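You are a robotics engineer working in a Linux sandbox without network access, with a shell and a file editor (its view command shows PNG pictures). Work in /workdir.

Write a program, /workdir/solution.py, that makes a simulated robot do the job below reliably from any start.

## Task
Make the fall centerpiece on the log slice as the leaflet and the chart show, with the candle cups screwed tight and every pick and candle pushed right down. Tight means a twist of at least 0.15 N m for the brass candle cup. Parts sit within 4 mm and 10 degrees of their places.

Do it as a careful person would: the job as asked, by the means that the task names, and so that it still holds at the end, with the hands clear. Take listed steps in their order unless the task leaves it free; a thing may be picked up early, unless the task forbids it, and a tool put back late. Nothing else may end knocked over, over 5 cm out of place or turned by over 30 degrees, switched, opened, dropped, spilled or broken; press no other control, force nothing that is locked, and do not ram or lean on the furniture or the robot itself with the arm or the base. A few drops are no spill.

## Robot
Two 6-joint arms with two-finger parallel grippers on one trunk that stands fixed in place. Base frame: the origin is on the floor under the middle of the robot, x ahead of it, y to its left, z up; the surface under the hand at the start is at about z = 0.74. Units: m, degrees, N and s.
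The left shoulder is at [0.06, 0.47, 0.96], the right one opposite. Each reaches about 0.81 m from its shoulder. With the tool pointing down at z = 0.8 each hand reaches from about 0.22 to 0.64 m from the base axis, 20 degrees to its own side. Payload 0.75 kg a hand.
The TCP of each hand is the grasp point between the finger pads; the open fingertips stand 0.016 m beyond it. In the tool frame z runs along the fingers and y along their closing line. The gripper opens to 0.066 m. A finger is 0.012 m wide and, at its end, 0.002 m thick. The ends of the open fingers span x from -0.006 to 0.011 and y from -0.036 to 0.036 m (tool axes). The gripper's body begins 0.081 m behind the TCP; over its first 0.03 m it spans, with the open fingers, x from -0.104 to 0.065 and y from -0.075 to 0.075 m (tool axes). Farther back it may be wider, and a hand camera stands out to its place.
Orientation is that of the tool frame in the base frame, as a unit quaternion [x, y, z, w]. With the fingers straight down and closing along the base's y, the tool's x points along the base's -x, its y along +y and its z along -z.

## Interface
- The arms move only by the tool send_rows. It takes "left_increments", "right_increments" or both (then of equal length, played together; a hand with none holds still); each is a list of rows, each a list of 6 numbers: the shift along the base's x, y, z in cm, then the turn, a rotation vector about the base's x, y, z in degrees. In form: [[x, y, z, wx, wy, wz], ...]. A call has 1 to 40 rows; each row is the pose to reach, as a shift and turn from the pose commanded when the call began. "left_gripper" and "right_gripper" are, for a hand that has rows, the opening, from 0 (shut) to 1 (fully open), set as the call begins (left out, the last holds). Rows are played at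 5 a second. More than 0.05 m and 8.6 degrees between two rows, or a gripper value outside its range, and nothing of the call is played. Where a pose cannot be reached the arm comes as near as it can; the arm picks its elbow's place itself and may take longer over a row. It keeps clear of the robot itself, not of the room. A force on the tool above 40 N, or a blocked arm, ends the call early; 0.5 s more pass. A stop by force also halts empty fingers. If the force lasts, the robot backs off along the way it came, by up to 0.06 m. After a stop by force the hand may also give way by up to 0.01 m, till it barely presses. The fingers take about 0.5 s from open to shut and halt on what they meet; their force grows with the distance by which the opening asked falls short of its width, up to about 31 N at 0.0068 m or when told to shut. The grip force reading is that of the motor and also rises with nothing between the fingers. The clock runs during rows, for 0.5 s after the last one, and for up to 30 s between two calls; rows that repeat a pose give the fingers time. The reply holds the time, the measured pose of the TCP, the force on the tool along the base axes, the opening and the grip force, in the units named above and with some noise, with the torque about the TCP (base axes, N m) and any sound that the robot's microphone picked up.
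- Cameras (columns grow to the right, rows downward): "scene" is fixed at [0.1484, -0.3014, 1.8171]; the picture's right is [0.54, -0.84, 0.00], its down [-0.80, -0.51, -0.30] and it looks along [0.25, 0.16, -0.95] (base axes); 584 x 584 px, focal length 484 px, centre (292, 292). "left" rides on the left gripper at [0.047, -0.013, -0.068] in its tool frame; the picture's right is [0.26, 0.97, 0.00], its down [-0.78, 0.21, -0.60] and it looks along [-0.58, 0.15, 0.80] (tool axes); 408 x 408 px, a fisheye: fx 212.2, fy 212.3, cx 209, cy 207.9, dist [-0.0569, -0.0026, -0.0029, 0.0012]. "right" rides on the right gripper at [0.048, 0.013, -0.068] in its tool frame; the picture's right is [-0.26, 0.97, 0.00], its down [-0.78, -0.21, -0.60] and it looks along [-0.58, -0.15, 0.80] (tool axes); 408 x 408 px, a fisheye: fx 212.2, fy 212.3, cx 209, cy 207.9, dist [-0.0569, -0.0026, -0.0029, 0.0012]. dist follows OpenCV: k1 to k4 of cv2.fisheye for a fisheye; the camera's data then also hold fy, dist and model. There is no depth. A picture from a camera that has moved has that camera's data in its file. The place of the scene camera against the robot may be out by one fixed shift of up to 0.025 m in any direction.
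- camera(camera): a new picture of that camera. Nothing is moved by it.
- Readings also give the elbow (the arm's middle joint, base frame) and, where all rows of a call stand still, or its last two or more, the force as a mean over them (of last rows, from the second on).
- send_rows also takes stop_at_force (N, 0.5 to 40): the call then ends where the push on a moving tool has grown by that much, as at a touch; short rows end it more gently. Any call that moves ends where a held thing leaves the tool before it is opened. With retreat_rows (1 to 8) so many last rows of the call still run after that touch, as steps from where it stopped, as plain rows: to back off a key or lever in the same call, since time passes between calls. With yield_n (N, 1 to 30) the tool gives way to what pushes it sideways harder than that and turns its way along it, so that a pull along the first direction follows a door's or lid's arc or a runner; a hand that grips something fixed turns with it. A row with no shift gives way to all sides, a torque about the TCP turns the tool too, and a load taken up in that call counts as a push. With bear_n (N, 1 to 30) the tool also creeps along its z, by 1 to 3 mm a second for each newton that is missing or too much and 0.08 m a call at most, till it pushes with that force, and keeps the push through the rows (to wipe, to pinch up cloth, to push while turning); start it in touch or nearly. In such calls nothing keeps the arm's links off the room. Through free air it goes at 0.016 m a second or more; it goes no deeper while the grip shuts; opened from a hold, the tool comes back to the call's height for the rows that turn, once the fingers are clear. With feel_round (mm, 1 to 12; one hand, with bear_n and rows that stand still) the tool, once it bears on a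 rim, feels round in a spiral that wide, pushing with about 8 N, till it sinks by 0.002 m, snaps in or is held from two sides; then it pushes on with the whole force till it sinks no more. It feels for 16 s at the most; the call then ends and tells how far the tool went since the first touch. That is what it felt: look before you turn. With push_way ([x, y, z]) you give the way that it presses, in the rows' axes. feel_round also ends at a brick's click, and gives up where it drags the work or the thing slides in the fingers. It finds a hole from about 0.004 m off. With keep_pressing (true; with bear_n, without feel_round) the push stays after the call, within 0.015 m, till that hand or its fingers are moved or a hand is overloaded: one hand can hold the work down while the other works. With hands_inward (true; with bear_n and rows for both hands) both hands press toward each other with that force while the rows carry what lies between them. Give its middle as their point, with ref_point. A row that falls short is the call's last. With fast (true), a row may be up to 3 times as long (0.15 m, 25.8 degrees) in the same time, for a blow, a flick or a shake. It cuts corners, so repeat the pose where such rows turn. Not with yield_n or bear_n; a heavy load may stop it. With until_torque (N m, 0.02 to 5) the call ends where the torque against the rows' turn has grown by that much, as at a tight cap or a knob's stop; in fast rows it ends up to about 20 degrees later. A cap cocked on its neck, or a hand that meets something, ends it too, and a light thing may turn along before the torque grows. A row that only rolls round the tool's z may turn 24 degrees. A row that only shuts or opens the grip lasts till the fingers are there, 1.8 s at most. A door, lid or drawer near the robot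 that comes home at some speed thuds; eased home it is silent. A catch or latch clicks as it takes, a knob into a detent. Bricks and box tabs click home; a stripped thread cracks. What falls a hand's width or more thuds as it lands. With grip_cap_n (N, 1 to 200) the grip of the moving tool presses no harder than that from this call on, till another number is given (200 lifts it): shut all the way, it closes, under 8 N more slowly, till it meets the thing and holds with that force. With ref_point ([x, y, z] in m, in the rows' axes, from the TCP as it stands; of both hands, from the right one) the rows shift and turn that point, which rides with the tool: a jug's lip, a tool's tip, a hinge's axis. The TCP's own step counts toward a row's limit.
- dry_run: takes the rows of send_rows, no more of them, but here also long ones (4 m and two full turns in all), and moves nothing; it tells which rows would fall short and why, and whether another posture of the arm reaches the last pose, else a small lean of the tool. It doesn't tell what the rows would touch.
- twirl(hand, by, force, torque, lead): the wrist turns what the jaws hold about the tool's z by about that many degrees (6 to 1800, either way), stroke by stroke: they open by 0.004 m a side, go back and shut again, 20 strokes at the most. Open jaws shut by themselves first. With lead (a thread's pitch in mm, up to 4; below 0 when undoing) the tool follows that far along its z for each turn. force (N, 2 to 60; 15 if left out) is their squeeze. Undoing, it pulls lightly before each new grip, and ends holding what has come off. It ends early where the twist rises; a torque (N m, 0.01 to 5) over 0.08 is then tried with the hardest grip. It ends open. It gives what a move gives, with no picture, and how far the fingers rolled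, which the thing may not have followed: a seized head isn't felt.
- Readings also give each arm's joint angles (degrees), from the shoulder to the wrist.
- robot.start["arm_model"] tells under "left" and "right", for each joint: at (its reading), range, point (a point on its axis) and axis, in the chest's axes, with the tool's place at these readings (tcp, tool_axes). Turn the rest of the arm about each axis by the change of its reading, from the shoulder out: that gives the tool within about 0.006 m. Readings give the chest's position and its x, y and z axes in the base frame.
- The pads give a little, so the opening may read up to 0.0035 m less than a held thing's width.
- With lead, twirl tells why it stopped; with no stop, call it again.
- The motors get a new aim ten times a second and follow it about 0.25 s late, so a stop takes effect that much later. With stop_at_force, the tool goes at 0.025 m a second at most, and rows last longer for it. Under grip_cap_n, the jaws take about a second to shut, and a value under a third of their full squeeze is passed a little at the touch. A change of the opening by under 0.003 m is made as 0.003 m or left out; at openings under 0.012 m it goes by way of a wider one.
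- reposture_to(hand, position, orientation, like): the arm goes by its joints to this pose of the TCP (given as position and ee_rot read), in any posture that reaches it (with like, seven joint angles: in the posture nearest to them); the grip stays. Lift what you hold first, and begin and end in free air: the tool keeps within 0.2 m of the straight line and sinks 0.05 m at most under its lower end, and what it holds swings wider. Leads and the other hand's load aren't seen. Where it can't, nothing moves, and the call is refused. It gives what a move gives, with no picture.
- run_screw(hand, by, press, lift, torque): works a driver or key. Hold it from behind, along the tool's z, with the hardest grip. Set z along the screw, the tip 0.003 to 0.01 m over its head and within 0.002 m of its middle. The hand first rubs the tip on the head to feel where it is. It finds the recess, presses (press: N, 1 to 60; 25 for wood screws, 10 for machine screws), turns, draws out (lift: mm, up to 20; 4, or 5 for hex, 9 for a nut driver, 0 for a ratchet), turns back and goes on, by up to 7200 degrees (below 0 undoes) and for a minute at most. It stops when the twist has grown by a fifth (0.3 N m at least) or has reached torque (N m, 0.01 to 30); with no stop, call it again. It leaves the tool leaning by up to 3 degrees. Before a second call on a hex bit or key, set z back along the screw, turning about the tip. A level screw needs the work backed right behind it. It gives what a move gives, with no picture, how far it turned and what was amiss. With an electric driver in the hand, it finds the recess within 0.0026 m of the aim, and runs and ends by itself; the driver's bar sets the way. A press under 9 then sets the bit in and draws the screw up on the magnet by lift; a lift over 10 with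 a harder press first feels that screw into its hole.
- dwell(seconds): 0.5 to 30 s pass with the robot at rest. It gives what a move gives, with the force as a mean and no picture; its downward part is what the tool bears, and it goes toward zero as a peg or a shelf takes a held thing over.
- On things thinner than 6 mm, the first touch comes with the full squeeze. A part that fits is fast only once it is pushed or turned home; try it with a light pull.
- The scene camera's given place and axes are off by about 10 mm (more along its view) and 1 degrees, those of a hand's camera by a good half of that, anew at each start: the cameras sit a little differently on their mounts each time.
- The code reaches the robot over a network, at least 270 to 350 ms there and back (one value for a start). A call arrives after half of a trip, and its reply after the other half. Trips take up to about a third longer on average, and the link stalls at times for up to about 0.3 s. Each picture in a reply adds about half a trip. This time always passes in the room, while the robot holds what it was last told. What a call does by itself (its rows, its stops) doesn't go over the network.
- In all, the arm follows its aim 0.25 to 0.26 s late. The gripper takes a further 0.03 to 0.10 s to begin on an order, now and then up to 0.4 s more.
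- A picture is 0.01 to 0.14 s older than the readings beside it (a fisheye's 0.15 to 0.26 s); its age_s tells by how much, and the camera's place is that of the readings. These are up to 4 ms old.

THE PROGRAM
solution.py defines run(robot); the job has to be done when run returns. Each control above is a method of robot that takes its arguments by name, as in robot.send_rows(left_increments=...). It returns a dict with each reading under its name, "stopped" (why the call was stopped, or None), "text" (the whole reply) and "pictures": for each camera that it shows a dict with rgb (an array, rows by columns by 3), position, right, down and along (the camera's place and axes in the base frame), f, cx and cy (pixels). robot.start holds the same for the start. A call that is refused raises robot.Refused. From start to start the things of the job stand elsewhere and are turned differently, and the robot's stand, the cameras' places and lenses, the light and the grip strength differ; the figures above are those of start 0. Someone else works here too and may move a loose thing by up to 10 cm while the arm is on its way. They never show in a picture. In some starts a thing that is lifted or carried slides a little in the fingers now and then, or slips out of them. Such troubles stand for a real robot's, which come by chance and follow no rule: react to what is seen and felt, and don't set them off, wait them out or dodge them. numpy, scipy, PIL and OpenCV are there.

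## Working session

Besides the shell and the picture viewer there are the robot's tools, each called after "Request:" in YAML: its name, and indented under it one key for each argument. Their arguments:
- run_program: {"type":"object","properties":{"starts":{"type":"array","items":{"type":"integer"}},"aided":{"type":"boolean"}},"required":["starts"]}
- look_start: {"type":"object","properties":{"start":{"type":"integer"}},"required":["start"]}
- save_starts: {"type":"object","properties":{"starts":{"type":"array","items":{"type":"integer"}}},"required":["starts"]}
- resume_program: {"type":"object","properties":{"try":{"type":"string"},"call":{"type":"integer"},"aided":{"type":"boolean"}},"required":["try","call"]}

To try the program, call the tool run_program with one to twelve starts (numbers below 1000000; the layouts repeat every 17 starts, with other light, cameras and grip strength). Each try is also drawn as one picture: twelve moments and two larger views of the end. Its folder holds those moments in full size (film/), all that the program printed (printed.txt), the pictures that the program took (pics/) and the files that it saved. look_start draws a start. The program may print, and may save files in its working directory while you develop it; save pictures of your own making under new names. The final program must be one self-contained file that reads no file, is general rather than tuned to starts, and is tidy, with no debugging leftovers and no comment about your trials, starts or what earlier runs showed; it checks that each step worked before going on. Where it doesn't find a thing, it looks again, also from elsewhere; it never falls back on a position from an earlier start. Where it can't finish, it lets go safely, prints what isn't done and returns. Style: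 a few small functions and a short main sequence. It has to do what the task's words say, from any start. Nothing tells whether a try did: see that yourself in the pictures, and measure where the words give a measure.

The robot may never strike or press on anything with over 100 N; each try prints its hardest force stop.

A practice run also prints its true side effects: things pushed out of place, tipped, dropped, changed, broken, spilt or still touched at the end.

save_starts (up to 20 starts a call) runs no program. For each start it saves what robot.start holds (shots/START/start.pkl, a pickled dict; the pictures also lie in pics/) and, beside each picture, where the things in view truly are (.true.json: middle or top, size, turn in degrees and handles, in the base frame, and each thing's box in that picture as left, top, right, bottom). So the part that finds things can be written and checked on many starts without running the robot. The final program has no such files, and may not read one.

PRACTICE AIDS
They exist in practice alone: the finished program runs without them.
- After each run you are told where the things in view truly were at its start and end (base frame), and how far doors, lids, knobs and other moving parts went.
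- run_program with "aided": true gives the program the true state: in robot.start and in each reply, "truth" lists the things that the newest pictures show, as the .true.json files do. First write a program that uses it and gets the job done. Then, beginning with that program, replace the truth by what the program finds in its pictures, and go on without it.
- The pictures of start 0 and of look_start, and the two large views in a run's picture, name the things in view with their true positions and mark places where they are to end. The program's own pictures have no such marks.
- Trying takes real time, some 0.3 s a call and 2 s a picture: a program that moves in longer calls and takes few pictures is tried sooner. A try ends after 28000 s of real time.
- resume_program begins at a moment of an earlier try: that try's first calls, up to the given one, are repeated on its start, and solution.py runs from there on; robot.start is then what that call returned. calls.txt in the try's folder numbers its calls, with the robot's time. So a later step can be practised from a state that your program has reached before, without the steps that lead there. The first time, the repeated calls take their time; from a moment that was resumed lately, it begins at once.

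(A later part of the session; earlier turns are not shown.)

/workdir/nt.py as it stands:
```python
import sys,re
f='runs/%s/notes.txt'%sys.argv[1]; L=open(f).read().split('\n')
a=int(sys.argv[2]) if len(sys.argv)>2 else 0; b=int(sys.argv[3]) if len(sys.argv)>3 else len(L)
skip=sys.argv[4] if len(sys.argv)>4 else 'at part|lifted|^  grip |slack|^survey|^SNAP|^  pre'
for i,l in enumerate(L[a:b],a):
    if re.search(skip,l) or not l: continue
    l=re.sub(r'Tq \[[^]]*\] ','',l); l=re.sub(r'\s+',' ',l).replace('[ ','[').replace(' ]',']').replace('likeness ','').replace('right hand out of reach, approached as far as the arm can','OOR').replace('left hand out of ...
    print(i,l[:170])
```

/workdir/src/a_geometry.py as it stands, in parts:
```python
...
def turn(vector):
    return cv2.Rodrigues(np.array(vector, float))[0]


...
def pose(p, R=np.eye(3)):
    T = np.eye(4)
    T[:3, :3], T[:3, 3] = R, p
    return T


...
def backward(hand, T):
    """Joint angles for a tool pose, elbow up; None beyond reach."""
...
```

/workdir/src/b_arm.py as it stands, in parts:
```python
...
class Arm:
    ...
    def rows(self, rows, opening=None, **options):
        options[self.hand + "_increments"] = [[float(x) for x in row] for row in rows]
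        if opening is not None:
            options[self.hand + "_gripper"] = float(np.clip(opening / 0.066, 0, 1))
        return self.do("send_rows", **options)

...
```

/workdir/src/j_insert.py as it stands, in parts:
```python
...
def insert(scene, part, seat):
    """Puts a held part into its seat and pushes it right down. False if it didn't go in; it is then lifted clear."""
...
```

```bash
cd /workdir; python3 nt.py 030_start15 6 | head -70
```

```text
6 OUT OF REACH OOR: row 2 (row 2: the arm would meet the robot's body; short by 0.008 m and 0.0 degrees)
7  met p [225. -217. 786.] tilt 0.6 F [1.2 -0.4 1.8] w 0.047 0.0 OOR: row 2 (row 2: the arm would meet the robot's body; short by 0.008 m and 0.0 degrees)
8 TROUBLE the fingers met something beside the candle cup
11 plan candle cup right [0.8 57.5]
12  there: 0.91 change [0.6 0.7 0.]
14  gripped p [230.7 -213.3 760.8] tilt 0.4 F [-0.2 0.4 0.6] w 0.0274 24.0 
18  hold: 0.92 centre [0.8 0.1 -0.2] tip [0.5 -0.2 17.8] axis [-0.013 -0.013 1.]
19  holes [1 2 11 12] [-0. 0.2 0.5]
20  poke [-0. -0.3 -2.6] p [479.1 -60.8 795.2] tilt 0.5 F [-2.4 -2. 6.4] w 0.0274 24.1 
21  pushed [-0. -0.3 -2.6] p [479.1 -60.8 795.2] tilt 0.5 F [-2.4 -2. 6.4] w 0.0274 24.1 
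22  there: 0.88 change [0.2 -0.4 0.]
23  screw right 38 0.00011459665254114654
24 OUT OF REACH OOR: row 25 (row 25: the arm is stretched; short by 0.002 m and 3.0 degrees)
25 TROUBLE the arm was stopped on its way
28 plan candle cup right [23.2 23.7 29. 31.5 33.1]
29  there: 0.93 change [1.7 0.7 0.]
31  gripped p [264.5 152.6 758.3] tilt 21.7 F [-0.2 -2.6 0.5] w 0.0273 24.3 
35  hold: 0.88 centre [-1.5 -1.2 -1.2] tip [6.8 -0.3 14.8] axis [0.462 0.049 0.885]
36  holes [2 3 4 11 12] [-0.1 -0.5 2.1]
37  [424 stopped: stopped in row 5 (right hand): the force on the tool passed its limit at 43 N (the readings are from after the stop); the commanded pose is now the measure
38  poke [3.9 -2.3 29.6] p [482.1 -61.3 825.8] tilt 28.5 F [5.5 2. 6.7] w 0.0273 24.2 stops so far: 1, the hardest at 43 N
39  poke [4.8 -1.6 29.1] p [482.9 -60.8 825.4] tilt 28.7 F [-4.7 -7.2 19.5] w 0.0273 23.9 stops so far: 1, the hardest at 43 N
40  poke [4.6 -2. 8.] p [482.6 -61.1 804.2] tilt 28.7 F [-3.3 -6.6 17.2] w 0.0269 22.9 stops so far: 1, the hardest at 43 N
41  poke [4.4 -2. 7.8] p [482.4 -61.2 804.] tilt 28.7 F [-0.6 -3.6 9.3] w 0.0269 22.8 stops so far: 1, the hardest at 43 N
42  poke [4.3 -2. 7.8] p [482.4 -61.2 804.] tilt 28.5 F [1.7 -2.6 8.] w 0.0269 23.4 stops so far: 1, the hardest at 43 N
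43  poke [4.3 -2. 7.8] p [482.4 -61.2 804.] tilt 28.5 F [2.4 -2.3 5.7] w 0.0269 23.0 stops so far: 1, the hardest at 43 N
44  poke [4.2 -1.9 7.9] p [482.3 -61.2 804.1] tilt 28.4 F [2.7 -0.6 5.1] w 0.0269 22.9 stops so far: 1, the hardest at 43 N
46  hold: 0.88 centre [7.1 -0.8 6.7] tip [14.9 0.4 22.9] axis [0.433 0.068 0.899]
47  holes [0 6 7 8 11 12] [0.1 -0.3 -1.5]
48  poke [1.2 1.2 2.6] p [477.9 -56.6 809.7] tilt 26.9 F [1.4 0.2 5.4] w 0.0269 23.1 stops so far: 1, the hardest at 43 N
49  poke [-2.5 0.5 2.5] p [474.3 -57.3 809.6] tilt 26.8 F [-4. -4.8 6.9] w 0.0269 22.9 stops so far: 1, the hardest at 43 N
50  poke [3. 0.6 2.6] p [479.1 -57.5 809.7] tilt 27.5 F [-1.3 -0.9 7.] w 0.0267 23.1 stops so far: 1, the hardest at 43 N
51  poke [-0.7 -1. -2.2] p [475.5 -59. 804.9] tilt 27.1 F [-2. -0.5 5.9] w 0.0267 22.6 stops so far: 1, the hardest at 43 N
52  pushed [-0.7 -1. -2.2] p [475.5 -59. 804.9] tilt 27.1 F [-2. -0.5 5.9] w 0.0267 22.6 stops so far: 1, the hardest at 43 N
53  there: 0.90 change [-0.1 0.4 0.]
54 TROUBLE no hand can turn the candle cup
57 plan candle cup right [20.4 inf 33. 33. 39.7]
58  there: 0.94 change [2.2 -1.3 0.]
60  gripped p [309.5 -416.6 756.4] tilt 6.5 F [-0.1 -1.2 4.6] w 0.0272 24.3 stops so far: 1, the hardest at 43 N
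64  hold: 0.96 centre [3.5 0.1 -5.3] tip [0.4 0.2 12.4] axis [-0.175 0.007 0.984]
65  holes [1 2 11 12] [0.2 0.4 -1.5]
66  poke [0.2 0.3 6.3] p [480.9 -62.5 798.4] tilt 12.4 F [6.1 -11.4 5.7] w 0.0253 24.0 stops so far: 1, the hardest at 43 N
67  poke [-1.6 1. 2.2] p [479.2 -61.8 794.2] tilt 13.0 F [10.9 -6.3 5.3] w 0.0253 24.3 stops so far: 1, the hardest at 43 N
68  poke [4. -0.4 -2.7] p [483.7 -62.2 789.7] tilt 6.2 F [-1.8 0.3 5.2] w 0.0253 24.6 stops so far: 1, the hardest at 43 N
69  pushed [4. -0.4 -2.7] p [483.7 -62.2 789.7] tilt 6.2 F [-1.8 0.3 5.2] w 0.0253 24.6 stops so far: 1, the hardest at 43 N
70  there: 0.32 change [3.3 2.6 0.]
71 TROUBLE the candle cup did not stay in its place
74 Traceback (most recent call last):
75  File "solution.py", line 16, in run
76  try: kit.run(robot)
77  ~~~~~~~^^^^^^^
78  File "/workdir/src/k_main.py", line 69, in run
79  fill(scene, arms, seat)
80  ~~~~^^^^^^^^^^^^^^^^^^^
81  File "/workdir/src/k_main.py", line 60, in fill
82  raise Trouble("a %s could not be put in its place" % seat.kind.name)
83 kit.Trouble: a candle cup could not be put in its place
```

```bash
cd /workdir; sed -i 's/^    print(i,l\[:170\])/    l=re.sub(r"stops so far.*|; the commanded.*|stopped in row.*\\(right hand\\): the torque.*","",l); print(i,l[:150])/' nt.py; python3 nt.py 030_start13 51 | grep -v tighten | head -36; echo; python3 nt.py 030_start9 3 | grep -v tighten| head -60
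```

```text
52  DONE candle cup [474. -180. 790.] None
54 plan candle cup right [6. inf]
55  there: 0.94 change [1.6 -0.1 0.]
57  gripped p [315.8 -468.3 755.9] tilt 6.7 F [-3.4 4.2 13.7] w 0.0262 27.5 
61  hold: 0.87 centre [3. -0.9 -3.8] tip [-0.2 0.1 13.9] axis [-0.176 0.055 0.983]
62  holes [0 1 5 6 7] [-1.6 -0.8 -6.5]
63  poke [0.4 0.4 -3.1] p [412.6 -220.4 790.6] tilt 10.1 F [-1. -1.3 5.5] w 0.0254 27.4 
64  pushed [0.4 0.4 -3.1] p [412.6 -220.4 790.6] tilt 10.1 F [-1. -1.3 5.5] w 0.0254 27.4 
65  there: 0.96 change [0.3 -0.5 0.]
66  screw right 38 0.00011459665254114654
67  there: 0.93 change [-0.4 -0.5 0.]
69  stroke 0 twist 0.07 p [412.3 -219. 791.2] tilt 2.0 F [-1.2 -0.5 7.3] w 0.0271 27.4 
71  stroke 259 twist 0.09 p [413.3 -222. 788.2] tilt 0.5 F [2.2 0.7 10.9] w 0.0254 27.0 
73  [331 stopped: 
74  stroke 518 twist -0.30 p [414.8 -221.1 787.9] tilt 0.7 F [-3.5 -1.6 4.7] w 0.0254 27.2 
76  DONE candle cup [411. -219. 790.] None
78 plan candle cup right [6.3 24.1]
79  there: 0.91 change [-3.5 -1.5 0.]
80  [340 stopped: stopped in row 3 (right hand): the force on the tool changed by as much as was asked
81  met p [339.2 9.4 757.2] tilt 2.8 F [0.2 2.1 2.2] w 0.0462 0.0 stopped in row 3 (right hand): the force on the tool changed by as much as was asked
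82 TROUBLE the fingers met something beside the candle cup
85 plan candle cup right [6.1 23.]
86  there: 0.91 change [-7.2 2.3 0.]
87  [415 stopped: stopped in row 3 (right hand): the force on the tool changed by as much as was asked
88  met p [334.4 14.2 757.6] tilt 2.7 F [1.7 0.6 2.7] w 0.0468 0.2 stopped in row 3 (right hand): the force on the tool changed by as much as was asked
89 TROUBLE the fingers met something beside the candle cup
92 plan candle cup right [6. 42.4]
93  there: 0.92 change [0.5 4.1 0.]
94  met p [347.7 24.5 756.5] tilt 0.2 F [-3.6 -6. 9.7] w 0.0464 0.2 
95 TROUBLE the fingers met something beside the candle cup
98 plan candle cup right [5.6 20.7]
99  there: 0.90 change [-3.6 6.8 0.]
100  met p [344.4 26.6 756.7] tilt 0.7 F [-1.2 -4.5 8.7] w 0.0477 1.8 
101 TROUBLE the fingers met something beside the candle cup
104 Traceback (most recent call last):
105  File "solution.py", line 16, in run

4 plan candle cup right [11.5 inf]
5  there: 0.93 change [-2.7 2.1 0.]
6  met p [347. -220.1 757.6] tilt 21.1 F [-5.5 -3.5 12.] w 0.0462 0.0 
7 TROUBLE the fingers met something beside the candle cup
10 plan candle cup right [10.6 inf]
11  there: 0.93 change [-4.5 0.9 0.]
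12  met p [341.7 -223.8 757.8] tilt 22.2 F [-1.6 -1.1 9.8] w 0.0462 0.2 
13 TROUBLE the fingers met something beside the candle cup
16 plan candle cup right [10.2 inf]
17  there: 0.93 change [-0.5 2.4 0.]
19  gripped p [350. -220.1 757.5] tilt 21.1 F [-4.1 -4. 9.] w 0.0259 32.8 
23  hold: 0.89 centre [2.1 -1.1 -4.4] tip [9.8 0.8 11.7] axis [0.43 0.107 0.896]
24  holes [4 5 9 10] [-0.2 0.1 1.8]
25  poke [1.3 -0.1 -2.9] p [537. -21.5 791.9] tilt 26.6 F [-0.3 0.7 6.6] w 0.0255 33.4 
26  pushed [1.3 -0.1 -2.9] p [537. -21.5 791.9] tilt 26.6 F [-0.3 0.7 6.6] w 0.0255 33.4 
27  there: 0.92 change [0.1 -0.6 0.]
28  screw right 13 27.000000000224922
29  there: 0.90 change [-0.5 -0.1 0.]
31  stroke 0 twist -0.14 p [531.5 -24.1 791.3] tilt 27.4 F [-2.8 -2.6 1.4] w 0.027 33.3 
33  [377 stopped: 
34  stroke 84 twist -0.09 p [534. -23.8 790.1] tilt 27.7 F [0.2 1.1 4.3] w 0.027 33.0 
37  DONE candle cup [532. -23. 790.] None
39 plan candle cup right [5.6 inf]
40  there: 0.92 change [3.9 0.2 0.]
42  gripped p [332.1 -348.9 755.6] tilt 1.1 F [-3.8 -3.6 16.9] w 0.027 33.4 
46  hold: 0.97 centre [3.1 -0.1 -4.3] tip [3.5 0.2 13.7] axis [0.027 0.012 1.]
47  holes [0 1 5 6] [1.3 -0.5 -4.6]
48  poke [-0.4 0.4 -3.4] p [468.5 -58.9 790.4] tilt 1.5 F [-2.6 -2.6 7.7] w 0.027 33.0 
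49  pushed [-0.4 0.4 -3.4] p [468.5 -58.9 790.4] tilt 1.5 F [-2.6 -2.6 7.7] w 0.027 33.0 
50  there: 0.94 change [-0.2 -0.8 0.]
51  screw right 38 0.00011459665254114654
52 OUT OF REACH OOR: row 25 (row 25: the arm is stretched; short by 0.002 m and 6.0 degrees)
53 TROUBLE the arm was stopped on its way
56 plan candle cup left [inf 26.1 32.3 35.9 40.7]
57  there: 0.94 change [0.4 2.2 0.]
59  gripped p [406.7 219.1 758.3] tilt 21.5 F [-4.4 3.2 10.4] w 0.027 33.0 
63  hold: 0.81 centre [-0.2 1.6 -3.8] tip [7.1 -0.5 12.5] axis [0.404 -0.121 0.907]
64  holes [2 11] [-0.2 0.8 0.3]
65  poke [1.4 -7.2 30.4] p [469.2 -63.9 824.7] tilt 27.1 F [-7.5 6.4 22.2] w 0.0252 32.6 
66  poke [9. -11.4 15.] p [476.4 -67.8 809.3] tilt 29.0 F [-1.6 0.2 20.] w 0.0226 31.1 
67  poke [9.6 -12. 14.9] p [477. -68.3 809.1] tilt 29.3 F [-2.5 2.3 23.7] w 0.0222 30.3 
68  poke [10.1 -12.4 14.8] p [477.4 -68.7 809.] tilt 29.4 F [-6.1 6.3 27.8] w 0.0218 30.9 
69  poke [10.9 -14.4 14.8] p [478.1 -70.6 809.] tilt 30.1 F [-9.1 9.9 29.8] w 0.0218 29.6 
70  poke [14.5 -17. 8.2] p [481.6 -73.1 802.4] tilt 30.9 F [-1.8 1.9 25.7] w 0.0204 32.4 
71  poke [14.8 -17.3 8.] p [481.8 -73.3 802.3] tilt 31.2 F [9.4 -13.6 18.9] w 0.0204 31.9 
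73  hold: 0.86 centre [-4.1 -0.2 -25.2] tip [3.8 -2.3 -9.2] axis [0.439 -0.117 0.891]
74  regrip 16.566390447565563 1.3337084307351574
75  taker off [0.3 4.9 0.1] p [332.7 -12.4 994.3] tilt 64.4 F [3.3 -1.4 -1.6] w 0.0414 2.2 
76  taker shut p [332.2 -13.1 993.9] tilt 64.3 F [2.4 -1.3 -1.4] w 0.0392 32.9 
77  tug 2.90 p [329.8 -14.1 993.6] tilt 64.7 F [3.8 3.4 -1.5] w 0.0392 32.8 
78  p [325.7 -21.9 979.1] tilt 58.7 F [-1.8 0.1 -0.1] w 0.0189 30.3 
79  [566 stopped: stopped in row 3 (left hand): the force on the tool passed its limit at 40 N (the readings are from after the stop) (hand on the other 
80  taker off [0.1 -0.6 0.9] p [299.7 17.1 994.7] tilt 70.5 F [0.1 0.6 -0.7] w 0.0466 0.1 
81  taker shut p [299.7 16.5 995.4] tilt 70.7 F [1.4 0.7 -1.1] w 0.0 23.7 
82  tug 0.23 p [300.1 18.7 998.2] tilt 71.1 F [2.3 -2.7 0.2] w 0.0 24.3 
83  p [332.9 -13.5 993.8] tilt 70.8 F [-0.1 0.3 0.6] w 0.0 16.6 
84 TROUBLE the candle cup could not be passed from hand to hand
87 plan candle cup left [43.4 21.8 34.8 39.1 35.9]
88  there: 0.93 change [-0.3 0.9 0.]
90  gripped p [506.8 5.1 792.6] tilt 21.7 F [2.2 -2.6 2.] w 0.027 32.8 
```

```bash
cd /workdir; cat > /tmp/t10.py <<'E'
import sys; sys.path.insert(0,'/workdir/dev')
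from kit import *
run,hand,a,b=sys.argv[1],sys.argv[2],int(sys.argv[3]),int(sys.argv[4])
st_,lg=pickle.load(open('runs/%s/log.pkl'%run,'rb'))
for i,(n,k,r) in enumerate(lg[a:b],a+1):
    if n=='camera': print(i,'camera'); continue
    R=Rotation.from_quat(r[hand+'_ee_rot']).as_matrix(); rows=k.get(hand+'_increments')
    print(i,len(rows) if rows else '-',np.round(rows[-1],1) if rows else '','q',np.delete(r[hand+'_joint angles'],2),'tw %.2f'%(-np.dot(r[hand+'_ft_torque'],R[:,2])),r[hand+'_force'],r[hand+'_gripper_width'],(r['stopped'] or '')[:18])
E
python3 /tmp/t10.py 030_start13 right 224 234;python3 /tmp/t10.py 030_start13 right 254 266; python3 /tmp/t10.py 030_start13 right 326 335; echo; python3 /tmp/t10.py 030_start9 right 372 381; grep -n "OUT OF" runs/030_start9/notes.txt | head -2; python3 - <<'E'
import pickle,numpy as np
st_,lg=pickle.load(open('/workdir/runs/030_start9/log.pkl','rb'))
for i,(n,k,r) in enumerate(lg):
    if 'out of reach' in r['text']: print(i,lg[i-1][2].get('right_joint angles'),r['right_joint angles'],len(k['right_increments']),np.round(k['right_increments'][-3:],1), r['time_s'],lg[i-1][2].get('time_s')); break
E
```

```text
53:OUT OF REACH right hand out of reach, approached as far as the arm can: row 25 (row 25: the arm is stretched; short by 0.002 m and 6.0 degrees)
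428 [45.7, 54.5, 0.0, 33.7, -1.5, 93.6, 127.3] [44.4, 63.2, 0.0, 16.0, 1.7, 104.4, 20.3] 40 [[   0.6    0.3   -1.1    0.2   -4.7 -169. ]
 [   0.6    0.3   -1.1    0.3   -4.5 -163.2]
 [   0.6    0.3   -1.1    0.4   -4.3 -157.5]] 903.1 897.2Traceback (most recent call last):
  File "/tmp/t10.py", line 2, in <module>
    from kit import *
  File "/workdir/dev/kit.py", line 8, in <module>
    for _f in sorted(glob.glob('/workdir/src/*.py')): exec(compile(open(_f).read(),_f,'exec'))
                                                      ~~~~^^^^^^^^^^^^^^^^^^^^^^^^^^^^^^^^^^^^
  File "/workdir/src/a_geometry.py", line 6, in <module>
    from scipy import ndimage
  File "<frozen importlib._bootstrap>", line 1420, in _handle_fromlist
    return _importlib.import_module(f'scipy.{name}')
           ~~~~~~~~~~~~~~~~~~~~~~~~^^^^^^^^^^^^^^^^^
    return _bootstrap._gcd_import(name[level:], package, level)
           ~~~~~~~~~~~~~~~~~~~~~~^^^^^^^^^^^^^^^^^^^^^^^^^^^^^^
    from ._support_alternative_backends import *
    from scipy._lib._array_api import (
        is_cupy, is_jax, scipy_namespace_for, SCIPY_ARRAY_API
    )
    from scipy._lib.array_api_compat import (
    ...<11 lines>...
    )
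    from numpy import *  # noqa: F403  # pyright: ignore[reportWildcardImportFromLibrary]
    ^^^^^^^^^^^^^^^^^^^
  File "<frozen importlib._bootstrap>", line 1418, in _handle_fromlist
  File "<frozen importlib._bootstrap>", line 1420, in _handle_fromlist
    import numpy.f2py as f2py
    from . import diagnose, f2py2e
    from . import (
    ...<8 lines>...
    )
    from .crackfortran import markoutercomma
    from pathlib import Path
    from ._local import *
    import ntpath
  File "<frozen importlib._bootstrap>", line 1360, in _find_and_load
  File "<frozen importlib._bootstrap>", line 1331, in _find_and_load_unlocked
  File "<frozen importlib._bootstrap>", line 935, in _load_unlocked
  File "<frozen importlib._bootstrap>", line 1176, in exec_module
  File "<frozen ntpath>", line 172, in <module>
  File "/workdir/nt.py", line 3, in <module>
    a=int(sys.argv[2]) if len(sys.argv)>2 else 0; b=int(sys.argv[3]) if len(sys.argv)>3 else len(L)
      ~~~^^^^^^^^^^^^^
ValueError: invalid literal for int() with base 10: 'right'
Traceback (most recent call last):
  File "/tmp/t10.py", line 2, in <module>
    from kit import *
  File "/workdir/dev/kit.py", line 8, in <module>
    for _f in sorted(glob.glob('/workdir/src/*.py')): exec(compile(open(_f).read(),_f,'exec'))
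                                                      ~~~~^^^^^^^^^^^^^^^^^^^^^^^^^^^^^^^^^^^^
  File "/workdir/src/a_geometry.py", line 6, in <module>
    from scipy import ndimage
  File "/workdir/nt.py", line 3, in <module>
    a=int(sys.argv[2]) if len(sys.argv)>2 else 0; b=int(sys.argv[3]) if len(sys.argv)>3 else len(L)
      ~~~^^^^^^^^^^^^^
ValueError: invalid literal for int() with base 10: 'right'
Traceback (most recent call last):
  File "/tmp/t10.py", line 2, in <module>
    from kit import *
  File "/workdir/dev/kit.py", line 8, in <module>
    for _f in sorted(glob.glob('/workdir/src/*.py')): exec(compile(open(_f).read(),_f,'exec'))
                                                      ~~~~^^^^^^^^^^^^^^^^^^^^^^^^^^^^^^^^^^^^
  File "/workdir/src/a_geometry.py", line 6, in <module>
    from scipy import ndimage
  File "/workdir/nt.py", line 3, in <module>
    a=int(sys.argv[2]) if len(sys.argv)>2 else 0; b=int(sys.argv[3]) if len(sys.argv)>3 else len(L)
      ~~~^^^^^^^^^^^^^
ValueError: invalid literal for int() with base 10: 'right'
Traceback (most recent call last):
  File "/tmp/t10.py", line 2, in <module>
    from kit import *
  File "/workdir/dev/kit.py", line 8, in <module>
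    for _f in sorted(glob.glob('/workdir/src/*.py')): exec(compile(open(_f).read(),_f,'exec'))
                                                      ~~~~^^^^^^^^^^^^^^^^^^^^^^^^^^^^^^^^^^^^
  File "/workdir/src/a_geometry.py", line 6, in <module>
    from scipy import ndimage
  File "/workdir/nt.py", line 3, in <module>
    a=int(sys.argv[2]) if len(sys.argv)>2 else 0; b=int(sys.argv[3]) if len(sys.argv)>3 else len(L)
      ~~~^^^^^^^^^^^^^
ValueError: invalid literal for int() with base 10: 'right'
```

```bash
cd /workdir; mv nt.py shownotes.py; rm -rf __pycache__; (python3 /tmp/t10.py 030_start13 right 224 234;python3 /tmp/t10.py 030_start13 right 254 264; python3 /tmp/t10.py 030_start13 right 328 335; echo; python3 /tmp/t10.py 030_start9 right 372 381 ) 2>&1 | tr -s ' ' | tail -40
```

```text
225 3 [0. 0. 0. 0. 0. 0.] q [ 35. 43.1 76.9 -1.7 61.5 -163.9] tw -0.01 [3.5, 1.8, -0.7] 0.0271 
226 38 [ -0.2 -0.3 -1.2 1.8 2.3 100.7] q [33.9 43.4 76.4 1.3 61.3 92. ] tw 0.11 [3.6, 0.7, 7.9] 0.0254 
227 3 [0. 0. 0. 0. 0. 0.] q [33.8 43.4 76.4 1.4 61.4 92. ] tw -0.00 [0.0, 0.1, 0.7] 0.0424 
228 39 [ -0.1 -0.1 0.5 -1.9 -0.8 -100.6] q [ 34.2 42.3 78.5 0.4 60.1 -165.7] tw -0.06 [0.0, -0.3, 2.6] 0.0422 
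229 3 [0. 0. 0. 0. 0. 0.] q [ 34.3 42.3 78.5 0.4 60. -165.7] tw -0.04 [0.1, -1.2, 1.9] 0.0269 
230 38 [ 0.5 -0.1 -0.6 0.6 0.4 100.4] q [ 34.6 42.7 77.8 0.3 60.5 -136.4] tw -0.09 [-0.2, -0.4, 1.5] 0.0267 stopped in row 5 (
231 4 [ 0. 0. 0. -0. -0. -2.5] q [ 34.6 42.7 77.8 0.3 60.4 -134.8] tw 0.04 [1.4, 0.6, -0.8] 0.0267 
232 4 [ 0. 0. 0. -0. -0. -2.5] q [ 34.6 42.7 77.8 0.1 60.4 -132.2] tw 0.11 [0.5, 0.2, -0.2] 0.0267 
233 4 [ 0. 0. 0. -0. -0. -2.5] q [ 34.7 42.7 77.8 0. 60.3 -129.3] tw 0.07 [0.7, 0.1, 0.5] 0.0267 
234 4 [ 0. 0. 0. -0. -0. -2.5] q [ 34.7 42.7 77.8 0. 60.3 -127.3] tw 0.08 [0.7, -0.8, -0.3] 0.0267 
255 38 [ -0.1 0.3 -1.2 1.8 -0.3 102.1] q [33.6 44.2 74.7 1.1 63.9 91.8] tw 0.09 [-2.2, -3.5, 11.4] 0.0269 
256 3 [0. 0. 0. 0. 0. 0.] q [33.6 44.1 74.8 1.3 64. 91.8] tw 0.02 [-0.9, -0.4, 0.2] 0.0418 
257 40 [ -0.2 0.2 0.2 -1.3 -2.1 -100.8] q [ 34.4 42.9 77.4 -0.8 59.2 -164.6] tw -0.10 [5.4, 1.8, 5.7] 0.0418 
258 3 [0. 0. 0. 0. 0. 0.] q [ 34.4 42.8 77.5 -0.9 59.4 -164.6] tw -0.06 [4.2, 1.1, 1.2] 0.0256 
259 38 [ -0.3 -0.7 -1.4 0.5 1.9 100.2] q [ 33.9 43. 77.2 0.3 59.9 -149.1] tw -0.30 [-0.7, -0.2, 1.8] 0.0254 stopped in row 3 (
260 4 [ 0. 0. 0. -0. 0. -2.5] q [ 33.9 43. 77.2 0.2 59.9 -147.8] tw 0.16 [-0.1, -0.7, 1.0] 0.0254 
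261 4 [ 0. 0. 0. -0. 0. -2.5] q [ 33.9 43. 77.2 0.2 59.9 -145.5] tw 0.20 [-1.4, -1.3, 1.3] 0.0254 
262 4 [ 0. 0. 0. -0. 0. -2.5] q [ 33.9 43. 77.2 0.1 59.9 -143.1] tw 0.34 [-0.5, -1.3, 2.8] 0.0254 
263 3 [0. 0. 0. 0. 0. 0.] q [ 33.9 43. 77.2 -0.1 59.9 -142.1] tw 0.02 [-0.4, 0.1, 0.7] 0.0403 
264 8 [ 0.2 0.1 4.6 0.4 -0.6 0. ] q [ 33.9 39.8 75.9 -0.1 64.8 -142.1] tw 0.02 [0.3, 0.0, -2.2] 0.0403 
329 40 [ -0.2 0.3 0.7 -1.4 -0.8 -100.3] q [ 35.1 31.1 100.1 -0.7 49.7 -163.8] tw -0.07 [1.2, -0.2, 1.6] 0.0422 
330 3 [0. 0. 0. 0. 0. 0.] q [ 35.2 31.1 100.1 -0.6 49.8 -164.2] tw -0.01 [2.5, -0.5, 5.2] 0.0267 
331 38 [ 0.5 0.1 -0.5 1.2 0.3 100.4] q [34.1 31.8 98.9 0.8 50.1 65.6] tw -0.30 [-3.5, -1.6, 4.7] 0.0254 stopped in row 34 
332 4 [ 0. 0. 0. -0. 0. -2.5] q [34.2 31.8 99. 0.5 50.1 66.5] tw 0.44 [-3.0, -2.4, 4.3] 0.0254 
333 3 [0. 0. 0. 0. 0. 0.] q [33.9 31.6 99.2 0.6 49.9 66.4] tw 0.02 [-0.6, -0.1, -0.2] 0.0395 
334 8 [ 0.1 0.1 4.6 0.4 -0.6 0. ] q [34.1 27.3 98.2 0.3 55.6 68. ] tw 0.03 [0.0, 0.4, -0.5] 0.0395 
335 5 [-0.1 -0.1 6.6 0. 0. 0.1] q [34.1 21.4 93.6 0.4 66.5 67.8] tw -0.06 [0.2, 0.2, -1.5] 0.0395 

373 13 [ -0.1 0.1 -0.4 -0.3 -0.4 -83.8] q [ 49.7 63.3 40.8 -24.3 59.7 58.7] tw -0.14 [-2.8, -2.6, 1.4] 0.027 
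374 3 [0. 0. 0. 0. 0. 0.] q [ 49.7 63.3 40.8 -24.4 60. 58.7] tw -0.01 [-2.1, -2.6, 0.0] 0.0418 
375 15 [ 0.1 0.1 -0.3 1.1 1.9 84.1] q [ 36.9 65.9 35.5 23.3 63.5 -54.3] tw -0.00 [-5.2, -4.3, 4.3] 0.0422 
376 3 [0. 0. 0. 0. 0. 0.] q [ 37. 65.9 35.6 23.7 63.6 -54.7] tw 0.09 [-5.2, -3.8, 5.7] 0.027 
377 14 [ -0.3 -0.1 -1. -0.6 -1. -84.4] q [ 49.3 62.8 42.1 -23.9 57.7 57.7] tw -0.09 [0.2, 1.1, 4.3] 0.027 stopped in row 14 
378 4 [ 0. 0. 0. 1.2 0. -2.2] q [ 49.2 62.6 42.5 -23.7 57.3 59.4] tw 0.21 [-0.2, 0.0, 1.0] 0.027 
379 4 [ 0. 0. 0. 1.2 0. -2.2] q [ 49.3 62.6 42.6 -24. 57.3 61.8] tw 0.25 [1.0, 2.2, 4.2] 0.027 
380 3 [0. 0. 0. 0. 0. 0.] q [ 49.3 62.5 42.5 -23.6 57.1 61.9] tw 0.01 [-1.1, -1.9, 1.5] 0.04 
381 8 [ 0. 0.2 4.8 0.5 -0.2 0.4] q [ 49.3 60.5 40.4 -22.3 62.1 59.9] tw -0.03 [0.5, 0.9, -1.5] 0.04 
```

```bash
cd /workdir; cat > /tmp/t11.py <<'E'
import sys; sys.path.insert(0,'/workdir/dev')
from kit import *
def told(r,h): return pose(r[h+'_position'],Rotation.from_quat(r[h+'_ee_rot']).as_matrix())
for run in sys.argv[1:]:
  st_,lg=pickle.load(open('runs/%s/log.pkl'%run,'rb'))
  for h in ('right','left'):
    C=told(st_,h); D=[]; qp=backward(h,C)
    for i,(n,k,r) in enumerate(lg):
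        rows=k.get(h+'_increments')
        if n!='send_rows' or not rows: continue
        if r['stopped'] or 'out of reach' in r['text']: C=told(r,h); D.append(None); continue
        C=pose(C[:3,3]+np.array(rows[-1][:3])/100,turn(np.radians(rows[-1][3:]))@C[:3,:3])
        a,b=backward(h,C),backward(h,told(r,h))
        if a is None or b is None: continue
        e=np.degrees((a-b+np.pi)%(2*np.pi)-np.pi); D.append(np.r_[i,e,np.sign(a-qp)*(np.abs(a-qp)>0.02),b,r[h+'_force'][2]]); qp=a
    first=[j for j,d in enumerate(D) if d is None]; A=np.array([d for d in D if d is not None])
    print(run,h,len(A),'stops at',len(first))
    for lo,hi in ((0,80),(80,160),(160,300),(300,600),(600,2000)):
        B=A[(A[:,0]>=lo)&(A[:,0]<hi)&(np.abs(A[:,-1])<4)]
        if len(B)>5: print('  ',lo,len(B),'mean',B[:,1:7].mean(0).round(2),'sd',B[:,1:7].std(0).round(2),'play',np.array([(B[B[:,7+j]>0,1+j].mean()-B[B[:,7+j]<0,1+j].mean())/2 if (B[:,7+j]>0).any() and (B[:,7+j]<0).any() else 0 for j in range(6)]).round(2))
E
python3 /tmp/t11.py 030_start13 030_start0 2>&1 | tail -30
```

```text
030_start13 right 299 stops at 5
   0 26 mean [ 0.23 -0.7   0.7   0.14 -0.98 -0.34] sd [0.29 0.71 1.02 1.87 1.04 1.86] play [0.09 0.11 0.15 0.55 0.08 0.15]
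   80 18 mean [ 0.28 -0.11  0.24 -0.81 -0.57  0.39] sd [0.29 0.52 0.53 0.12 0.24 0.19] play [0.28 0.46 0.48 0.   0.08 0.23]
   160 99 mean [-0.22 -0.31  0.84  0.78 -1.48 -0.46] sd [0.57 0.86 0.99 1.3  1.6  1.47] play [0.43 0.71 0.7  0.77 0.6  0.5 ]
   300 125 mean [-0.73 -1.31  2.98  0.57 -3.47 -0.59] sd [0.88 1.17 1.83 1.09 1.7  1.35] play [0.33 0.5  0.1  0.51 0.37 0.19]
   600 6 mean [-1.79 -1.33  2.76  1.5  -3.95 -2.07] sd [0.33 0.44 0.42 0.41 0.45 0.22] play [0.09 0.3  0.   0.   0.44 0.  ]
030_start13 left 113 stops at 0
   0 16 mean [-0.22 -0.79  0.34  0.82 -1.02 -0.36] sd [0.41 1.68 2.75 0.93 1.95 0.79] play [0.29 0.83 0.43 0.62 0.53 0.14]
   80 24 mean [-0.46 -0.51  0.64  0.4  -1.18 -0.08] sd [0.48 0.7  0.87 2.06 0.75 1.96] play [ 0.26  0.64  0.63  2.23  0.25 -0.51]
   160 6 mean [-0.93 -0.28  1.03  0.8  -1.6  -0.55] sd [0.2  0.15 0.34 0.77 0.54 1.07] play [-0.03 -0.12  0.3   0.85  0.58  1.19]
   300 51 mean [-0.63 -0.5   0.55  1.56 -1.12 -1.37] sd [0.3  0.56 0.6  0.19 0.28 0.34] play [0.26 0.42 0.46 0.   0.05 0.06]
   600 16 mean [-0.6  -0.57  0.58  1.58 -1.14 -1.47] sd [0.29 0.54 0.5  0.17 0.25 0.28] play [0.28 0.43 0.38 0.   0.06 0.  ]
030_start0 right 858 stops at 7
   0 26 mean [ 0.28 -0.94  1.34  0.16 -1.29 -0.43] sd [0.37 0.95 1.52 2.25 1.32 2.29] play [ 0.11  0.   -0.2   0.62 -0.02 -0.02]
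   80 18 mean [ 0.35 -0.2   0.67 -1.01 -0.84  0.51] sd [0.38 0.49 0.49 0.11 0.23 0.25] play [0.37 0.34 0.42 0.   0.14 0.26]
   160 86 mean [-0.15  0.34  0.12  0.91 -0.3  -1.15] sd [0.51 0.8  0.7  1.56 0.78 1.55] play [0.32 0.57 0.51 1.55 0.33 0.65]
   300 179 mean [ 0.03 -0.48  0.14  0.4  -0.8  -0.35] sd [0.35 1.04 0.63 1.34 0.58 1.28] play [0.29 0.68 0.41 0.77 0.22 0.23]
   600 452 mean [ 0.05 -0.5   0.36  0.   -1.17  0.14] sd [1.08 0.91 1.2  1.09 2.7  1.39] play [0.22 0.45 0.31 0.62 0.08 0.3 ]
030_start0 left 307 stops at 1
   0 16 mean [-0.12 -1.3   1.15  0.49 -1.   -0.28] sd [0.41 1.38 2.05 0.9  1.5  0.89] play [0.35 0.6  0.6  0.46 0.51 0.17]
   80 25 mean [-0.26 -0.63  0.59  0.16 -0.72  0.06] sd [0.45 0.71 0.83 1.65 0.75 1.6 ] play [ 0.36  0.55  0.71  2.13  0.24 -0.33]
   160 9 mean [-0.32 -0.27  0.18  0.85 -0.58 -0.7 ] sd [0.38 0.37 0.54 0.19 0.4  0.31] play [0.39 0.17 0.49 0.19 0.19 0.26]
   300 35 mean [-0.42 -0.36  0.28  0.82 -0.55 -0.61] sd [0.37 0.47 0.52 0.23 0.42 0.3 ] play [0.36 0.31 0.44 0.27 0.14 0.37]
   600 215 mean [-0.04 -1.06  0.3   0.24 -0.45 -0.14] sd [0.38 0.84 0.71 0.58 0.7  0.69] play [0.35 0.45 0.36 0.3  0.08 0.2 ]
```

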